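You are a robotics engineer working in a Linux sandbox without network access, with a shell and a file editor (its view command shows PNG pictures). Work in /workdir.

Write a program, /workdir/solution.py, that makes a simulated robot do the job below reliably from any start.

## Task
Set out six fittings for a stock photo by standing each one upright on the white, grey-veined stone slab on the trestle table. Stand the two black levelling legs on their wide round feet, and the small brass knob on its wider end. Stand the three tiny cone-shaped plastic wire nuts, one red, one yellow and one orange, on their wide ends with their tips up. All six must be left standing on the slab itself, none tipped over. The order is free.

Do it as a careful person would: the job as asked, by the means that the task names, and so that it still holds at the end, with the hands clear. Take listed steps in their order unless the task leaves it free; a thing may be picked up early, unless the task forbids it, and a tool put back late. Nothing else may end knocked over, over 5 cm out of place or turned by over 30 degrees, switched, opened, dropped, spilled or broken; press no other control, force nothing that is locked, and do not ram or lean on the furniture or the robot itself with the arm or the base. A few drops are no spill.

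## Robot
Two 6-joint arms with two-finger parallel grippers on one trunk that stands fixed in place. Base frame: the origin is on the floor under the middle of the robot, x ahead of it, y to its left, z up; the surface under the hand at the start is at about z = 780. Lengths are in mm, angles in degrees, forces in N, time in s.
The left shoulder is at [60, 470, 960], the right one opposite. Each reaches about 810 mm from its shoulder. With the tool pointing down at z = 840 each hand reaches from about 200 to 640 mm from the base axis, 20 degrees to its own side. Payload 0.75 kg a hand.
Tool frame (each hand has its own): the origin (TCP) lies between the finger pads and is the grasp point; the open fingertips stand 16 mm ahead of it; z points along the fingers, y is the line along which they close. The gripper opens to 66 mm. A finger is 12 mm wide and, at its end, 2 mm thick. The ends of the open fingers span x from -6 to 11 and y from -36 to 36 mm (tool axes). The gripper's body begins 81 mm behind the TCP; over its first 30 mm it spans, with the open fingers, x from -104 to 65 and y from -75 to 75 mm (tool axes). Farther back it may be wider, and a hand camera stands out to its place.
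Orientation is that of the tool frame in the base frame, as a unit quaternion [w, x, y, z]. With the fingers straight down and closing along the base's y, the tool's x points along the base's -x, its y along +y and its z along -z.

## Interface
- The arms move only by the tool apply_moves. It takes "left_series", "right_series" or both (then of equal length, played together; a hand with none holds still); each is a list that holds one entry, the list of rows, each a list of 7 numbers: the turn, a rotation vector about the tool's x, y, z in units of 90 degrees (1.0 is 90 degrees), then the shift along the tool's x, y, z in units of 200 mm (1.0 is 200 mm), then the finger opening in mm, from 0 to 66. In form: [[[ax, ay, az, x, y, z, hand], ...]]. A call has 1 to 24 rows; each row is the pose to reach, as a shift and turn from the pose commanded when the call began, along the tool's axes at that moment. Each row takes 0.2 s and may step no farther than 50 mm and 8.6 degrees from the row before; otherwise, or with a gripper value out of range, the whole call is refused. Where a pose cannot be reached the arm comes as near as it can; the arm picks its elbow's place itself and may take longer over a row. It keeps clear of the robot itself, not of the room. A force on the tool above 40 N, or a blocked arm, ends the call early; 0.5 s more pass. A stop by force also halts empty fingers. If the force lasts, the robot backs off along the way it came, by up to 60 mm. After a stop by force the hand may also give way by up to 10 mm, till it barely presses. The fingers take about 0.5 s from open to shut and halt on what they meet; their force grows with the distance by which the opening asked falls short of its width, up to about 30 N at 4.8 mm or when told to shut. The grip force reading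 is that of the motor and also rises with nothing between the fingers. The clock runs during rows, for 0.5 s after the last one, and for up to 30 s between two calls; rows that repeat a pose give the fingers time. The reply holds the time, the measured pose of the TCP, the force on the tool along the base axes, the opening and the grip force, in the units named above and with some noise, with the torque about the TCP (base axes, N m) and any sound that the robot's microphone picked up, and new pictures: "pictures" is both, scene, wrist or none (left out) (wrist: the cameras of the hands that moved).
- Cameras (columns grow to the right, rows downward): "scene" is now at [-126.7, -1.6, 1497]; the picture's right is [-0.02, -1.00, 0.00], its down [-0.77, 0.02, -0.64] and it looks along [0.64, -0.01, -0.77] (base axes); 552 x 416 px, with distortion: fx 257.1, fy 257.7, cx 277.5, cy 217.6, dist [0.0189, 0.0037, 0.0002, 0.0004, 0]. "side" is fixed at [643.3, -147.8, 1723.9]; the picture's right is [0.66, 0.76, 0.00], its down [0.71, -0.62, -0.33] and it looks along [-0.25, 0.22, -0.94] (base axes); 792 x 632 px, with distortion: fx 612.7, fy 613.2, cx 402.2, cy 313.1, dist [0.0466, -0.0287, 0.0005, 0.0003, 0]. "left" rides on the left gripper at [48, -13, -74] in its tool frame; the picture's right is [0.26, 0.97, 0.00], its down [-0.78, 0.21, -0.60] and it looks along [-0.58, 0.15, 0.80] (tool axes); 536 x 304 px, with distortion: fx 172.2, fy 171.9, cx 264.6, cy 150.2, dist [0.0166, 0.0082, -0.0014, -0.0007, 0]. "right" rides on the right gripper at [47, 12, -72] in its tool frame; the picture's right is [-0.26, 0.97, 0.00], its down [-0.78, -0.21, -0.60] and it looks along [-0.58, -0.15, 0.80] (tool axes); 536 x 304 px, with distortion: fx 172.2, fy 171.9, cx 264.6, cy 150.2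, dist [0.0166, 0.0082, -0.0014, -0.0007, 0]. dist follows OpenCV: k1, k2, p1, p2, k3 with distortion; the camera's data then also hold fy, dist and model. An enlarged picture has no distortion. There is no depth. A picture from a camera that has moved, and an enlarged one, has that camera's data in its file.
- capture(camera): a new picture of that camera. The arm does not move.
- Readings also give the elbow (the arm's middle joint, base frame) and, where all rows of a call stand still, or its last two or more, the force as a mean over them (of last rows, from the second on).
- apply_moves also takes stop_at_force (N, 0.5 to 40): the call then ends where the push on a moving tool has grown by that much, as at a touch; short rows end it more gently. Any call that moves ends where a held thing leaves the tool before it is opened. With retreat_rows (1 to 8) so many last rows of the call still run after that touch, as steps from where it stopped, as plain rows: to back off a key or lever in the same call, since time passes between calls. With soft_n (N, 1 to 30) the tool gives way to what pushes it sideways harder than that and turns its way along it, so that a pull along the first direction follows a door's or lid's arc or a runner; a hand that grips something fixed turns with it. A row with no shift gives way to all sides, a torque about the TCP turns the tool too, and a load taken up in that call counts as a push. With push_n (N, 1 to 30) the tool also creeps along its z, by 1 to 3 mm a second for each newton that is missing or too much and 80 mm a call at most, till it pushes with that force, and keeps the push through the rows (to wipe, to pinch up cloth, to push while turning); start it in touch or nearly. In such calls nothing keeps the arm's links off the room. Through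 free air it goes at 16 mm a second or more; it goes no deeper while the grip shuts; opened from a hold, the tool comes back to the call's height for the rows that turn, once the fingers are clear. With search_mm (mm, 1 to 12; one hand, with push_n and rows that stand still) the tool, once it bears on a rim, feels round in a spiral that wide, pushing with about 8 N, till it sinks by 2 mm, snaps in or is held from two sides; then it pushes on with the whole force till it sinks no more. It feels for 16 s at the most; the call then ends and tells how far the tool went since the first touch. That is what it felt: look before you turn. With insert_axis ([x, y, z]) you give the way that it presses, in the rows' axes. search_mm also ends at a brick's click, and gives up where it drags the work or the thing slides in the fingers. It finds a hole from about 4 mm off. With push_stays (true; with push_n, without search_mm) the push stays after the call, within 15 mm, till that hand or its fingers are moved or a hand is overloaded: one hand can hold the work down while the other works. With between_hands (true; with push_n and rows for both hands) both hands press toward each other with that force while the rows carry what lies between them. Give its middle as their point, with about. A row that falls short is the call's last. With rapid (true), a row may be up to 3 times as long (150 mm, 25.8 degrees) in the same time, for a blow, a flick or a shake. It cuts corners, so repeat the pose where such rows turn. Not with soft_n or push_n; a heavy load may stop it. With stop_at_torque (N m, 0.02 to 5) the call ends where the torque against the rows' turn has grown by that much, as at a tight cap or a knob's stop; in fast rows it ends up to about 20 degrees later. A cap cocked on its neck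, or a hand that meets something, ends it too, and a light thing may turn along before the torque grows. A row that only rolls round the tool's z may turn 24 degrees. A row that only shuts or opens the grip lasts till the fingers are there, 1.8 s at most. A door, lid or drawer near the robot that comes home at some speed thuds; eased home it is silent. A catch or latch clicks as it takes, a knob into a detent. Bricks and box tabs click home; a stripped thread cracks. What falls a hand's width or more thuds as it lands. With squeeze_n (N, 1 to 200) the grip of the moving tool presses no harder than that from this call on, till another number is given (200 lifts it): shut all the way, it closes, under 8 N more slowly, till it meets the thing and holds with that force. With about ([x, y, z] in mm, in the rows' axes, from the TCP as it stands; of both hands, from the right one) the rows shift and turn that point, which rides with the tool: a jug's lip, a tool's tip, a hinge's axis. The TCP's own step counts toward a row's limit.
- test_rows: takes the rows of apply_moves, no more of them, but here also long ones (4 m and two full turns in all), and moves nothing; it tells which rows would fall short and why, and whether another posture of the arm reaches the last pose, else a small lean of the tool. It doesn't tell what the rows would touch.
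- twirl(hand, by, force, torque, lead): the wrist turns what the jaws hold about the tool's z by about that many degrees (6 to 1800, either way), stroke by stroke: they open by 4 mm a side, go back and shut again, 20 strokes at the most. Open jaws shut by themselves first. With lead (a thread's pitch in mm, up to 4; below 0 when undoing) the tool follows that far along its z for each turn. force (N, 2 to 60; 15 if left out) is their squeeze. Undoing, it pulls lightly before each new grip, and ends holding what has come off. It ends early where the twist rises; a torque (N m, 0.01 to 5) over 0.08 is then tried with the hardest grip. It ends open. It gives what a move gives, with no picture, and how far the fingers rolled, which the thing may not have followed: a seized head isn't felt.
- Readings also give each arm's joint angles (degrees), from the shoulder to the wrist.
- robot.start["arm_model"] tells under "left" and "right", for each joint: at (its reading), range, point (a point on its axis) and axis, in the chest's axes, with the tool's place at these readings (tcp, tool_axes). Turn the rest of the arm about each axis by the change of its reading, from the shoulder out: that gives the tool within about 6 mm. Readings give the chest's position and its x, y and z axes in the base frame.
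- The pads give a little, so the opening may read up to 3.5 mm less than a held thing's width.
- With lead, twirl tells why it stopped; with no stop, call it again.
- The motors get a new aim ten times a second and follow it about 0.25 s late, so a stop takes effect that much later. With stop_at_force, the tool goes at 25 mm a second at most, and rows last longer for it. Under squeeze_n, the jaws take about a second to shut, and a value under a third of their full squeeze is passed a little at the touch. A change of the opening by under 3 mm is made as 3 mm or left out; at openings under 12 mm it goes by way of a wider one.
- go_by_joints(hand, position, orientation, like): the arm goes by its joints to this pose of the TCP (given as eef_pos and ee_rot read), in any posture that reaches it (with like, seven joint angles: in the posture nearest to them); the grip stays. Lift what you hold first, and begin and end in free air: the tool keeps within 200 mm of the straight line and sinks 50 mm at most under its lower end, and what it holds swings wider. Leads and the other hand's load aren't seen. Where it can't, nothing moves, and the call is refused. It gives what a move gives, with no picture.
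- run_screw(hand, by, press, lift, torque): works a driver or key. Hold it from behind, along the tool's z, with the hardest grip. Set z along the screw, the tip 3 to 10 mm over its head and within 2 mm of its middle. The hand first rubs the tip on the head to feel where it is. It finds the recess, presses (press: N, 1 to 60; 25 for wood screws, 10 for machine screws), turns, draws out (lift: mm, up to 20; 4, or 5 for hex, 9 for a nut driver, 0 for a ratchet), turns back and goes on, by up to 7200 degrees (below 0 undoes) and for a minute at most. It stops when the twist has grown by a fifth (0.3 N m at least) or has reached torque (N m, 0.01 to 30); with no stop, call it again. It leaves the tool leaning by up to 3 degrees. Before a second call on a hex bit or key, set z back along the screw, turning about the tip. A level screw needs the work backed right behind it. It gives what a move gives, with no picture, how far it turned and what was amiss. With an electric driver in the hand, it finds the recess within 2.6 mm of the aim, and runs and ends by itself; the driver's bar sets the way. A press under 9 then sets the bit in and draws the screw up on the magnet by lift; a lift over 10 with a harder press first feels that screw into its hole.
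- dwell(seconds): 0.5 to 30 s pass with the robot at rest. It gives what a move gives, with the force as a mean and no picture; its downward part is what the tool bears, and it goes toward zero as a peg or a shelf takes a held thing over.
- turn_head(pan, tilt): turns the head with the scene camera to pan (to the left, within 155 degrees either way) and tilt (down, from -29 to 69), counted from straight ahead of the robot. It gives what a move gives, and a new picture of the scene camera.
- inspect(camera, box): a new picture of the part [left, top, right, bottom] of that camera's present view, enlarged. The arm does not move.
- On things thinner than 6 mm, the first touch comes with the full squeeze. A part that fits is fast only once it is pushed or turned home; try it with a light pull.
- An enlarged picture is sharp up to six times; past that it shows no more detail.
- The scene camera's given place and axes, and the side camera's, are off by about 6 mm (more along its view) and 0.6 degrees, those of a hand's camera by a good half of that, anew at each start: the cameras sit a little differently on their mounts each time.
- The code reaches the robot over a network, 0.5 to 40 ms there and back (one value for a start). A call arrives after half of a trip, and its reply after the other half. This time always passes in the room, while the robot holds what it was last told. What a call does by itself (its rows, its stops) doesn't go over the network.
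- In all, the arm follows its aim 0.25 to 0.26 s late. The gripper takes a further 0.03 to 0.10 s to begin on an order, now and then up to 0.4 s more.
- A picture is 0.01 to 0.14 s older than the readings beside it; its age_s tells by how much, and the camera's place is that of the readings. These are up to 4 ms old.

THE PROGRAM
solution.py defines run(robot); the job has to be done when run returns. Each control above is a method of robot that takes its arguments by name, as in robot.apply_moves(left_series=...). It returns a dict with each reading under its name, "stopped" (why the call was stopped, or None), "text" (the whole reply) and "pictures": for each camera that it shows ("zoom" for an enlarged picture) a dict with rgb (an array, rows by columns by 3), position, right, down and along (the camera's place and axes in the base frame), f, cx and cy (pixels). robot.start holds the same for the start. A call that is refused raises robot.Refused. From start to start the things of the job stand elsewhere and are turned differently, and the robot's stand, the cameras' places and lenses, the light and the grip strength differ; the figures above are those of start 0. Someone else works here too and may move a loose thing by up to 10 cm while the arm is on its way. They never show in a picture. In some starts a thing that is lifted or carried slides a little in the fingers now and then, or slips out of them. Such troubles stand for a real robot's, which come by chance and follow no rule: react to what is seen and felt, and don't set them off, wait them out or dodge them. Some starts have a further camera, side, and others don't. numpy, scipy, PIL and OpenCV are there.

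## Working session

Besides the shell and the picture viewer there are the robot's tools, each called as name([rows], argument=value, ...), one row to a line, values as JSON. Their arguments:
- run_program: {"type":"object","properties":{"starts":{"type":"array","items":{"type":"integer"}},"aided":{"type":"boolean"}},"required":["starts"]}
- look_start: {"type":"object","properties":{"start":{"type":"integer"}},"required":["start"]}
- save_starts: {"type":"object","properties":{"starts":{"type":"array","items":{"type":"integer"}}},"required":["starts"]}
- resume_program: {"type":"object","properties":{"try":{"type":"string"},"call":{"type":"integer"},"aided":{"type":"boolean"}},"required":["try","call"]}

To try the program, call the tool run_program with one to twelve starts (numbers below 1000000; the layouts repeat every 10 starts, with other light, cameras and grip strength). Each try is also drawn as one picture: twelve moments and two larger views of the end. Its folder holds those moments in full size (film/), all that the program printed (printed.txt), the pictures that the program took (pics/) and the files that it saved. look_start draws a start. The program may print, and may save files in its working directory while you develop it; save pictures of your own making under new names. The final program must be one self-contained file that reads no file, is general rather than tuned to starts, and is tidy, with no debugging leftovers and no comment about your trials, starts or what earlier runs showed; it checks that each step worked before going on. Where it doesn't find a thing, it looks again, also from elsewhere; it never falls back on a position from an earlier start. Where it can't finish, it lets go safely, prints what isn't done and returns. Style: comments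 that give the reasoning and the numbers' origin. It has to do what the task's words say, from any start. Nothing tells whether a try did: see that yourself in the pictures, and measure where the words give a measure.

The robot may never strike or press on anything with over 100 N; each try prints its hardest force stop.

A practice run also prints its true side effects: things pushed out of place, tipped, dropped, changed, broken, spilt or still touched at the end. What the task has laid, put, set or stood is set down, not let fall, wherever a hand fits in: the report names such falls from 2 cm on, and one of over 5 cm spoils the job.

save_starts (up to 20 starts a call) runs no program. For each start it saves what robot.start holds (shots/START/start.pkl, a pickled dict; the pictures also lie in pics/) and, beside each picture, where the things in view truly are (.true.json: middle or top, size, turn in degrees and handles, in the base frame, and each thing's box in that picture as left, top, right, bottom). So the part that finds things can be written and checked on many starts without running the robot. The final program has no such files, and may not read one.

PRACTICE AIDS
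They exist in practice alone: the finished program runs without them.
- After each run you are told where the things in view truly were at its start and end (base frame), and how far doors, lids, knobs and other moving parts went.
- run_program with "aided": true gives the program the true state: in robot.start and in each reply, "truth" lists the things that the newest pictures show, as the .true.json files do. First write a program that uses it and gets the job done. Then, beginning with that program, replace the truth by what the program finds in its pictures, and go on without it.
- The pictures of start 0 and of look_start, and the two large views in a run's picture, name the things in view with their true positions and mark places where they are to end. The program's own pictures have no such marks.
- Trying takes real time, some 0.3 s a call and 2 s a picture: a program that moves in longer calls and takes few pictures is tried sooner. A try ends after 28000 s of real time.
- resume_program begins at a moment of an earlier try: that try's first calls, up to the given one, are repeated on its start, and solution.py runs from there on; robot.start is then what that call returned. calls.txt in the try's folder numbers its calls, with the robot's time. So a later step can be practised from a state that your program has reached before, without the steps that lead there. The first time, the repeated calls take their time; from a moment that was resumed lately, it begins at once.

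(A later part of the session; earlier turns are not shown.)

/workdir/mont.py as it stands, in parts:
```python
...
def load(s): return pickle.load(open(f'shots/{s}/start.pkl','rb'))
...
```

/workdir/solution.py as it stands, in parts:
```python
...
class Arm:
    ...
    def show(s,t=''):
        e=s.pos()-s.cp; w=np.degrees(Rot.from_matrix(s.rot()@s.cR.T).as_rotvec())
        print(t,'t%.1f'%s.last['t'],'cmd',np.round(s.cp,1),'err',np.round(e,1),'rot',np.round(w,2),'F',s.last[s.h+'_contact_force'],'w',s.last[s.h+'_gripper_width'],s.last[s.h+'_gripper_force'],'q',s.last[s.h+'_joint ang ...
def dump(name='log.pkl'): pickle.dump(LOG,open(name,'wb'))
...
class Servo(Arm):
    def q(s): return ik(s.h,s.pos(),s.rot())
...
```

View /workdir/runs/005_start0/film.png

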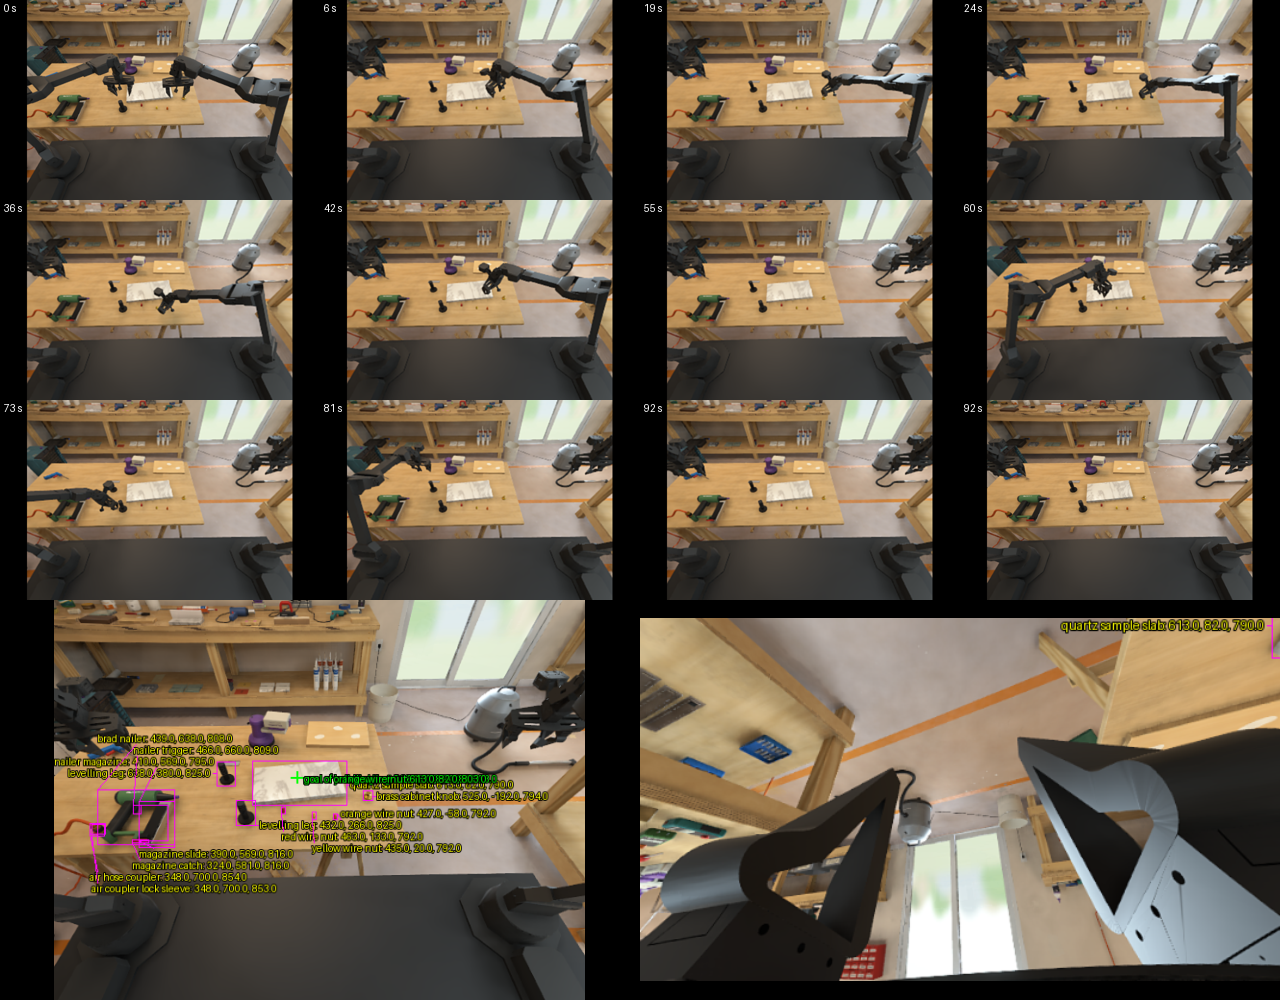

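```bash
mkdir -p /workdir/src && cd /workdir/src && cat > a_geom.py <<'EOF'
"""Stand two levelling legs, a brass knob and three wire nuts upright on the stone slab."""
from dataclasses import dataclass, replace

import cv2
import numpy as np
from scipy.ndimage import map_coordinates
from scipy.spatial.transform import Rotation

TABLE_Z = 780.0
UP = np.array([0.0, 0.0, 1.0])


# ---------------------------------------------------------------- poses

def pose_of(position=(0, 0, 0), rotation=np.eye(3)):
    """4 x 4 matrices; like the other helpers here it also takes whole arrays of poses."""
    position, rotation = np.asarray(position, float), np.asarray(rotation, float)
    pose = np.zeros(np.broadcast_shapes(position.shape[:-1], rotation.shape[:-2]) + (4, 4))
    pose[..., :3, :3], pose[..., :3, 3], pose[..., 3, 3] = rotation, position, 1
    return pose


def turn(axis, degrees):
    """Rotation matrices about coordinate axis 0, 1 or 2."""
    angle = np.radians(degrees)
    i, j = (axis + 1) % 3, (axis + 2) % 3
    matrix = np.zeros(np.shape(angle) + (3, 3))
    matrix[..., axis, axis] = 1
    matrix[..., i, i] = matrix[..., j, j] = np.cos(angle)
    matrix[..., j, i] = np.sin(angle)
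    matrix[..., i, j] = -np.sin(angle)
    return matrix


def pointing(heading, lean):
    """Tool axes with the jaws level and the fingers leaning from straight down toward a heading."""
    return turn(2, heading) @ turn(1, 180 - np.asarray(lean))


def heading_of(vector):
    return np.degrees(np.arctan2(vector[..., 1], vector[..., 0]))


def wrapped(degrees, period=360):
    return (degrees + period / 2) % period - period / 2


def carried(pose, points):
    """Points given in a pose's frame, in the outer frame."""
    return points @ np.swapaxes(pose[..., :3, :3], -1, -2) + pose[..., None, :3, 3]


def shifted(pose, shift):
    return pose_of(pose[..., :3, 3] + shift, pose[..., :3, :3])


def nudged(pose, change):
    """A pose shifted by change[:3] (mm) and turned in place by the rotation vector change[3:] (deg)."""
    return pose_of(pose[:3, 3] + change[:3], Rotation.from_rotvec(np.radians(change[3:])).as_matrix() @ pose[:3, :3])


def between(start, end, step, step_degrees):
    """Evenly spaced poses on the straight way from start (left out) to end."""
    shift = end[:3, 3] - start[:3, 3]
    spin = Rotation.from_matrix(end[:3, :3] @ start[:3, :3].T).as_rotvec()
    count = int(np.ceil(max(1, np.linalg.norm(shift) / step, np.degrees(np.linalg.norm(spin)) / step_degrees)))
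    share = np.arange(1, count + 1)[:, None] / count
    return pose_of(start[:3, 3] + share * shift, Rotation.from_rotvec(share * spin).as_matrix() @ start[:3, :3])
EOF
cat > b_view.py <<'EOF'


# ---------------------------------------------------------------- pictures

class View:
    """A picture without distortion, with its camera's pose (x right, y down, z along the view)."""

    def __init__(self, rgb, pose, focal, centre):
        self.rgb, self.pose, self.focal = rgb.astype(np.float32), pose, focal
        self.centre = np.asarray(centre, float)
        self.size = np.array(rgb.shape[1::-1])

    def project(self, points):
        local = (points - self.pose[:3, 3]) @ self.pose[:3, :3]
        return self.centre + self.focal * local[..., :2] / np.maximum(local[..., 2:], 1.0)

    def on_level(self, pixels, z):
        """Where the rays through these pixels meet the height z."""
        flat = (np.asarray(pixels, float) - self.centre) / self.focal
        rays = np.concatenate([flat, np.ones_like(flat[..., :1])], -1) @ self.pose[:3, :3].T
        return self.pose[:3, 3] + rays * (z - self.pose[2, 3]) / np.minimum(rays[..., 2:], -1e-3)

    def sample(self, image, points, outside=0.0):
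        """The image's values where these points show."""
        pixels = self.project(points)
        return map_coordinates(image, [pixels[..., 1], pixels[..., 0]], order=1, cval=outside)


def camera_pose(picture):
    axes = Rotation.from_matrix(np.column_stack([picture[key] for key in ("right", "down", "along")]))
    return pose_of(picture["position"], axes.as_matrix())


class Camera:
    """Takes enlarged pictures, which come without distortion, and corrects the pose given with them."""

    def __init__(self, robot, name):
        self.robot, self.name = robot, name
        first = robot.start["pictures"][name]
        self.size = np.array(first["rgb"].shape[1::-1])
        self.focal, self.centre = first["f"], np.array([first["cx"], first["cy"]])
        self.mount = np.eye(4)      # true pose in the frame of the given pose
        self.shift = np.zeros(3)    # given place minus place in the survey's frame

    def zoom(self, direction, factor):
        """A picture enlarged round a direction (in the camera's axes), or as near it as fits."""
        half = np.round(self.size / (2 * np.clip(factor, 1, 6)))
        pixel = self.centre + self.focal * direction[:2] / max(direction[2], 1e-3)
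        pixel = np.clip(np.round(pixel), half, self.size - half)
        box = [int(value) for value in np.r_[pixel - half, pixel + half]]
        picture = self.robot.inspect(camera=self.name, box=box)["pictures"]["zoom"]
        pose = shifted(camera_pose(picture) @ self.mount, -self.shift)
        return View(picture["rgb"], pose, picture["f"], (picture["cx"], picture["cy"]))

    def mosaic(self, pose, points, focal):
        """One sharp picture of all these points, pieced together from enlarged ones."""
        local = carried(np.linalg.inv(pose), points)
        slopes = local[:, :2] / np.maximum(local[:, 2:], 1.0)
        low = np.maximum(slopes.min(0), (3 - self.centre) / self.focal)
        high = np.minimum(slopes.max(0), (self.size - 3 - self.centre) / self.focal)
        rgb = np.zeros((*((high - low) * focal).astype(int)[::-1], 3), np.float32)
        # The pieces overlap by a tenth, which takes up the lens's distortion.
        counts = np.ceil((high - low) * focal / (0.9 * self.size)).astype(int)
        for cell in np.ndindex(*counts):
            middle = low + (high - low) * (np.array(cell) + 0.5) / counts
            piece = self.zoom(np.r_[middle, 1], focal / self.focal)
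            (left, top), (right, bottom) = [np.array(rgb.shape[1::-1]) * (np.array(cell) + k) // counts for k in (0, 1)]
            scale = piece.focal / focal
            corner = piece.centre + piece.focal * low + scale * np.array([left, top])
            rgb[top:bottom, left:right] = cv2.warpAffine(
                piece.rgb, np.c_[scale * np.eye(2), corner], (int(right - left), int(bottom - top)),
                flags=cv2.INTER_LINEAR | cv2.WARP_INVERSE_MAP, borderMode=cv2.BORDER_REPLICATE)
        return View(rgb, piece.pose, focal, -low * focal)


# ---------------------------------------------------------------- fitting a known shape to its outline

class Solid:
    """A shape made of convex parts, each given by its corner points."""

    def __init__(self, parts):
        self.points = np.concatenate(parts).astype(float)
        self.parts = np.split(np.arange(len(self.points)), np.cumsum([len(part) for part in parts])[:-1])

    def hulls(self, pixels):
        return [part[cv2.convexHull(pixels[part].astype(np.float32), returnPoints=False)[:, 0]] for part in self.parts]

    def outline(self, view, pose):
        """Points of the solid that lie on its outline in a view, with their outward normals there."""
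        pixels = view.project(carried(pose, self.points))
        rims = []
        for hull in self.hulls(pixels):
            sides = pixels[np.roll(hull, -1)] - pixels[hull]
            lengths = np.linalg.norm(sides, axis=1) + 1e-9
            rims.append((hull, lengths, sides[:, ::-1] * [1, -1] / lengths[:, None]))
        step = np.clip(sum(rim[1].sum() for rim in rims) / 360, 1, 4)
        points, normals = [], []
        for hull, lengths, outward in rims:
            ends = np.cumsum(lengths)
            along = np.linspace(0, ends[-1], int(np.clip(ends[-1] / step, 4, 2000)), endpoint=False)
            side = np.searchsorted(ends, along, side="right")
            rest = ((ends[side] - along) / lengths[side])[:, None]
            local = self.points[hull[side]] * rest + self.points[np.roll(hull, -1)[side]] * (1 - rest)
            beside = view.project(carried(pose, local)) + 0.8 * outward[side]
            shows = ((beside > 3) & (beside < view.size - 4)).all(1)
            for other, _, other_outward in rims:
                shows &= (beside @ other_outward.T - (pixels[other] * other_outward).sum(1)).max(1) > 0
            points.append(local[shows])
            normals.append(outward[side][shows])
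        return np.concatenate(points), np.concatenate(normals)

    def mask(self, view, pose):
        pixels = np.clip(view.project(carried(pose, self.points)), -1e4, 1e4)
        mask = np.zeros(view.size[::-1], np.uint8)
        for hull in self.hulls(pixels):
            cv2.fillConvexPoly(mask, np.round(pixels[hull] * 8).astype(np.int32), 1, shift=3)
        return mask


def box(x, y, z):
    return np.array([(a, b, c) for a in x for b in y for c in z], float)


def turned_parts(profile):
    """The cones between the (height, radius) pairs of a turned part."""
    ring = turn(2, np.arange(0, 360, 15))[:, :, 0]
    rings = [ring * radius + UP * height for height, radius in profile]
    return [np.concatenate(pair) for pair in zip(rings, rings[1:])]


def nearest_edges(image, pixels, normals, reach):
    """Offset and steepness of the strongest fall of the image along each normal, near ones favoured."""
    offsets = np.arange(-reach - 1, reach + 1.01, 0.5)
    at = pixels[:, None] + offsets[:, None] * normals[:, None]
    values = map_coordinates(image, [at[..., 1], at[..., 0]], order=1, mode="nearest")
    falls, offsets = (values[:, :-4] - values[:, 4:]) / 2, offsets[2:-2]
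    best = np.clip(np.argmax(falls * np.exp(-0.5 * (offsets / reach) ** 2), 1), 1, len(offsets) - 2)
    before, peak, after = (falls[np.arange(len(best)), best + k] for k in (-1, 0, 1))
    vertex = 0.5 * (before - after) / np.minimum(before - 2 * peak + after, -1e-6)
    return offsets[best] + 0.5 * np.clip(vertex, -1, 1), peak


def fit_outline(view, image, solid, guess, spread, reaches, hidden=None):
    """The pose at which a solid's outline lies on the edge of a bright patch of the image.

    spread is the guess's uncertainty (three shifts in mm, three turns in degrees), reaches the
    shrinking search distances in pixels. Also gives the share of the outline that found its edge.
    """
    change, stiffness = np.zeros(6), np.asarray(spread, float) ** -2
    for reach in reaches:
        points, normals = solid.outline(view, nudged(guess, change))
        pixels = view.project(carried(nudged(guess, change), points))
        if hidden is not None:
            shows = hidden[tuple(np.round(pixels).astype(int).T[::-1])] == 0
            points, normals, pixels = points[shows], normals[shows], pixels[shows]
        if len(points) < 12:
            return guess, 0.0
        offsets, falls = nearest_edges(cv2.GaussianBlur(image, (0, 0), max(0.8, reach / 6)), pixels, normals, reach)
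        trust = np.clip(falls / max(np.percentile(falls, 60), 1e-6), 0, 1)

        def misses(change):
            return ((view.project(carried(nudged(guess, change), points)) - pixels) * normals).sum(1) - offsets

        for _ in range(3):
            miss = misses(change)
            slope = np.array([misses(change + step) - miss for step in 1e-3 * np.eye(6)]).T / 1e-3
            # Neighbouring points share their errors, so ten of them count as one good to a pixel.
            weight = 0.1 * trust / (1 + (miss / (0.4 * reach)) ** 2) ** 2
            change -= np.linalg.solve(slope.T @ (slope * weight[:, None]) + np.diag(stiffness),
                                      slope.T @ (weight * miss) + stiffness * change)
    return nudged(guess, change), float(np.mean((abs(misses(change)) < reach / 2) & (trust > 0.25)))
EOF
cat > d_arm.py <<'EOF'


# ---------------------------------------------------------------- the arms

# Links as robot.start["arm_model"] gives them: the upper arm (its elbow is set off by 11.2 degrees),
# the forearm up to the wrist's middle, and the hand from there to the TCP.
UPPER_ARM, ELBOW_OFFSET, FOREARM, HAND = 305.85, 11.227, 300.0, 199.7
# The joints' ranges, less room for the commands that lead them; the elbow is kept from stretching
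# and the wrist from straightening, where small moves of the tool take large ones of the joints.
JOINT_LOW = np.array([-100, -80, 22, -120, 10, -165])
JOINT_HIGH = np.array([130, 67, 165, 120, 115, 165])
PARKED = np.array([-10.0, -15, 100, 0, 70, 0])    # raised, and out of the head camera's view of the table
OPEN = 66.0


def fingers(opening):
    """The last 40 mm of the two fingers in the tool's frame, as measured in the hand cameras."""
    half = opening / 2
    wedge = np.array([(8.35, half + 0.06, 16), (8.35, half + 1.65, 16), (-1.32, half - 0.15, 15.4),
                      (-1.32, half + 1.44, 15.4), (15.95, half + 4.46, -24), (15.95, half + 20.45, -24),
                      (-16.5, half + 4.25, -24), (-16.5, half + 20.45, -24)])
    return Solid([wedge, wedge * [1, -1, 1]])


def lead(joints):
    """How far a command has to lead each joint (degrees): to bear gravity, and to overcome friction.

    Fitted to commanded and measured angles over the workspace; it is the same for both arms.
    """
    upper, fore, hand = np.sin(np.radians(np.cumsum(joints[[1, 2, 4]]) + [ELBOW_OFFSET, 0, 0]))
    gravity = [-0.03, -1.365 * upper - 0.396 * fore - 0.451 * hand, -0.673 * fore + 0.642 * hand, 0, -0.45 * hand, 0.1]
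    return np.array(gravity), np.array([0.15, 0.585 + 0.908 * upper, 0.42, 0.22, 0.38, 0.25])


class Setback(Exception):
    """A step did not go as planned, so the table has to be surveyed anew."""


class Arm:
    """One arm with its hand camera. All poses are in the frame of the head camera's survey."""

    def __init__(self, robot, side):
        self.robot, self.side = robot, side
        self.sign = -1 if side == "left" else 1
        self.shoulder = np.array([60.0, -470 * self.sign, 960])
        self.camera = Camera(robot, side)
        self.reply, self.opening = robot.start, OPEN
        self.command = None    # what the next rows count from; unknown until go_by_joints has set it
        self.camera_in_tool = np.linalg.inv(self.pose) @ camera_pose(robot.start["pictures"][side])

    @property
    def pose(self):
        w, x, y, z = self.reply[self.side + "_ee_rot"]
        return pose_of(self.reply[self.side + "_eef_pos"] - self.camera.shift, Rotation.from_quat([x, y, z, w]).as_matrix())

    @property
    def width(self):
        return self.reply[self.side + "_gripper_width"]

    def pose_at(self, joints):
        waist = turn(2, self.sign * joints[0])
        fore = waist @ turn(1, joints[1] + joints[2])
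        axes = fore @ turn(2, self.sign * joints[3]) @ turn(1, joints[4]) @ turn(2, self.sign * joints[5])
        upper = waist @ turn(1, joints[1] + ELBOW_OFFSET)
        reach = UPPER_ARM * upper[:, 2] + FOREARM * fore[:, 2] + HAND * axes[:, 2]
        return pose_of(self.shoulder + reach - self.camera.shift, axes)

    def joints_at(self, pose):
        """Joint angles with the elbow up; beyond its reach the arm is stretched toward the pose."""
        wrist = pose[..., :3, 3] + self.camera.shift - HAND * pose[..., :3, 2] - self.shoulder
        span = np.linalg.norm(wrist, axis=-1)

        def angle(cosine):
            return np.degrees(np.arccos(np.clip(cosine, -1, 1)))

        waist, slope = heading_of(wrist), angle(wrist[..., 2] / span)
        upper = slope - angle((span ** 2 + UPPER_ARM ** 2 - FOREARM ** 2) / (2 * UPPER_ARM * span)) - ELBOW_OFFSET
        fore = slope + angle((span ** 2 + FOREARM ** 2 - UPPER_ARM ** 2) / (2 * FOREARM * span))
        rest = turn(1, -fore) @ turn(2, -waist) @ pose[..., :3, :3]
        return np.stack([self.sign * waist, upper, fore - upper, self.sign * heading_of(rest[..., :, 2]),
                         angle(rest[..., 2, 2]), self.sign * heading_of(rest[..., 2, :] * [-1, 1, 1])], -1)

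    def slack(self, pose):
        """Degrees left to the nearest joint bound; below 0 the pose is out of reach."""
        joints = self.joints_at(pose)
        return np.minimum(joints - JOINT_LOW, JOINT_HIGH - joints).min(-1)

    def swing(self, pose):
        """A long move high over the table, by the joints."""
        joints = self.joints_at(pose)
        gravity, friction = lead(joints)
        joints = joints + gravity + friction * np.clip(joints - self.joints_at(self.pose), -1, 1)
        command = self.pose_at(joints)
        x, y, z, w = Rotation.from_matrix(command[:3, :3]).as_quat()
        self.reply = self.robot.go_by_joints(
            hand=self.side, position=(command[:3, 3] + self.camera.shift).tolist(),
            orientation=[float(value) for value in (w, x, y, z)], like=np.insert(joints, 2, 0).tolist())
        self.command = shifted(command, self.camera.shift)
        if self.reply["stopped"]:
            self.command = None
            raise Setback(f"the {self.side} arm was stopped: {self.reply['stopped']}")

    def send(self, steps, **options):
        """Rows given as poses in the frame of the last command."""
        spins = Rotation.from_matrix(steps[:, :3, :3]).as_rotvec() / (np.pi / 2)
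        rows = np.c_[spins, steps[:, :3, 3] / 200, np.full(len(steps), self.opening)]
        self.reply = self.robot.apply_moves(**{self.side + "_series": [rows.tolist()]}, **options)

    def play(self, commands, **options):
        """Command these joint angles one after the other, a row for each (more if a row is too long)."""
        poses = [self.command]
        for joints in commands:
            poses.extend(between(poses[-1], shifted(self.pose_at(joints), self.camera.shift), 48, 8.3))
        for first in range(1, len(poses), 24):
            batch = np.array(poses[first:first + 24])
            self.send(np.linalg.inv(self.command) @ batch, **options)
            self.command = batch[-1]
            if self.reply["stopped"]:
                self.command = None
                raise Setback(f"the {self.side} arm was stopped: {self.reply['stopped']}")

    def glide(self, *goals, step=15):
        """Follow straight lines through the goals, step mm a row, to within a millimetre or two.

        Each joint's command leads it by its friction; the last row takes that lead away again, so
        that the arm rests without creeping.
        """
        poses = [self.pose]
        for goal in goals:
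            poses.extend(between(poses[-1], goal, step, 4))
        path = self.joints_at(np.array(poses))
        if (path[1:] < JOINT_LOW - 6).any() or (path[1:] > JOINT_HIGH + 2.5).any():
            raise Setback(f"the {self.side} arm cannot follow that way")
        commands = []
        for before, joints in zip(path, path[1:]):
            gravity, friction = lead(joints)
            commands.append(joints + gravity + friction * np.clip((joints - before) / 0.05, -1, 1))
        self.play(commands + [commands[-1], path[-1] + gravity])

    def set_fingers(self, opening, **options):
        self.opening = float(opening)
        self.send(np.array([np.eye(4)] * 3), **options)

    def look(self, point, width):
        """A hand camera picture of a point, about width mm high at its distance."""
        local = carried(np.linalg.inv(self.pose @ self.camera_in_tool @ self.camera.mount), point[None])[0]
        return self.camera.zoom(local, self.camera.size[1] * local[2] / (self.camera.focal * width))

    def calibrate_camera(self):
        """The camera sits up to 12 mm off its given place; the fingertips in its picture tell where."""
        view = self.look(carried(self.pose, np.array([[0, 0, 3.0]]))[0], 56)
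        seen, share = fit_outline(view, -view.rgb[..., 0], fingers(self.width), self.pose,
                                  [6, 6, 6, 0.01, 0.01, 0.01], [40, 30, 20, 12, 8, 5, 4])
        self.camera.mount = self.camera.mount @ pose_of((self.pose - seen)[:3, 3] @ view.pose[:3, :3])
        return share
EOF
cat > /workdir/dev/collect1.py <<'EOF'

import pickle
def run(robot):
    arms={h:Arm(robot,h) for h in ('left','right')}
    out={'truth':robot.start['truth']}
    for a in arms.values(): a.swing(a.pose_at(PARKED))
    rep=robot.turn_head(pan=0,tilt=48)
    head=Camera(robot,'scene'); hp=camera_pose(rep['pictures']['scene'])
    out['truth2']=rep['truth']
    def pack(v): return (v.rgb.astype(np.uint8),v.pose,v.focal,v.centre)
    v=head.mosaic(hp,box((240,860),(-560,620),(780,800)),1000); out['head']=pack(v); print(v.size)
    slab=np.array([t for t in rep['truth'] if 'slab' in t['name']][0]['centre'])
    for h,a in arms.items():
        d=slab-a.shoulder; d[2]=0; u=d/np.linalg.norm(d)
        P=pose_of(np.r_[slab[:2],1010]-u*240,pointing(heading_of(u),35))
        while a.slack(P)<5: P=shifted(P,-u*10)
        a.swing(P); print(h,a.joints_at(P).round(),(a.pose-P)[:3,3].round(1))
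        out[h+'_pose']=a.pose; out[h+'_w']=a.width
        out[h+'_tips']=pack(a.look(carried(a.pose, np.array([[0, 0, 3.0]]))[0], 56))
        print(a.calibrate_camera(),a.camera.mount[:3,3].round(1)); out[h+'_mount']=a.camera.mount
        out[h+'_wide']=pack(a.camera.zoom(UP,1)); out[h+'_slab']=pack(a.look(slab,280))
        a.swing(a.pose_at(PARKED))
    pickle.dump(out,open('data.pkl','wb'))
EOF
cd /workdir; cat src/a_geom.py src/b_view.py src/d_arm.py dev/collect1.py > solution.py; python3 -c "
import solution as S, pickle, numpy as np
class R: start=pickle.load(open('shots/0/start.pkl','rb'))
for h in ('left','right'):
    a=S.Arm(R,h); q=a.joints_at(a.pose); print(q.round(2), R.start[h+'_joint angles'], abs(a.pose_at(q)-a.pose).max()); print(a.camera_in_tool.round(2))
print(S.pointing(0,0).round(2),S.pointing(0,30).round(2))
"
```

```text
[ 4.131e+01  1.050e+01  8.579e+01 -5.000e-02  8.452e+01  4.132e+01] [41.3, 10.5, 0.0, 85.8, 0.1, 84.5, 41.2] 1.4210854715202004e-13
[[  0.26  -0.78  -0.58  48.04]
 [  0.97   0.21   0.15 -12.46]
 [ -0.    -0.6    0.8  -73.65]
 [  0.     0.     0.     1.  ]]
[ 5.329e+01  2.331e+01  6.653e+01 -4.000e-02  9.098e+01  5.317e+01] [53.3, 23.3, 0.0, 66.5, 0.0, 91.0, 53.1] 1.4210854715202004e-13
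[[ -0.26  -0.78  -0.58  47.35]
 [  0.97  -0.21  -0.15  13.02]
 [ -0.    -0.6    0.8  -72.38]
 [  0.     0.     0.     1.  ]]
[[-1.  0.  0.]
 [ 0.  1.  0.]
 [-0.  0. -1.]] [[-0.87  0.    0.5 ]
 [ 0.    1.    0.  ]
 [-0.5   0.   -0.87]]
```

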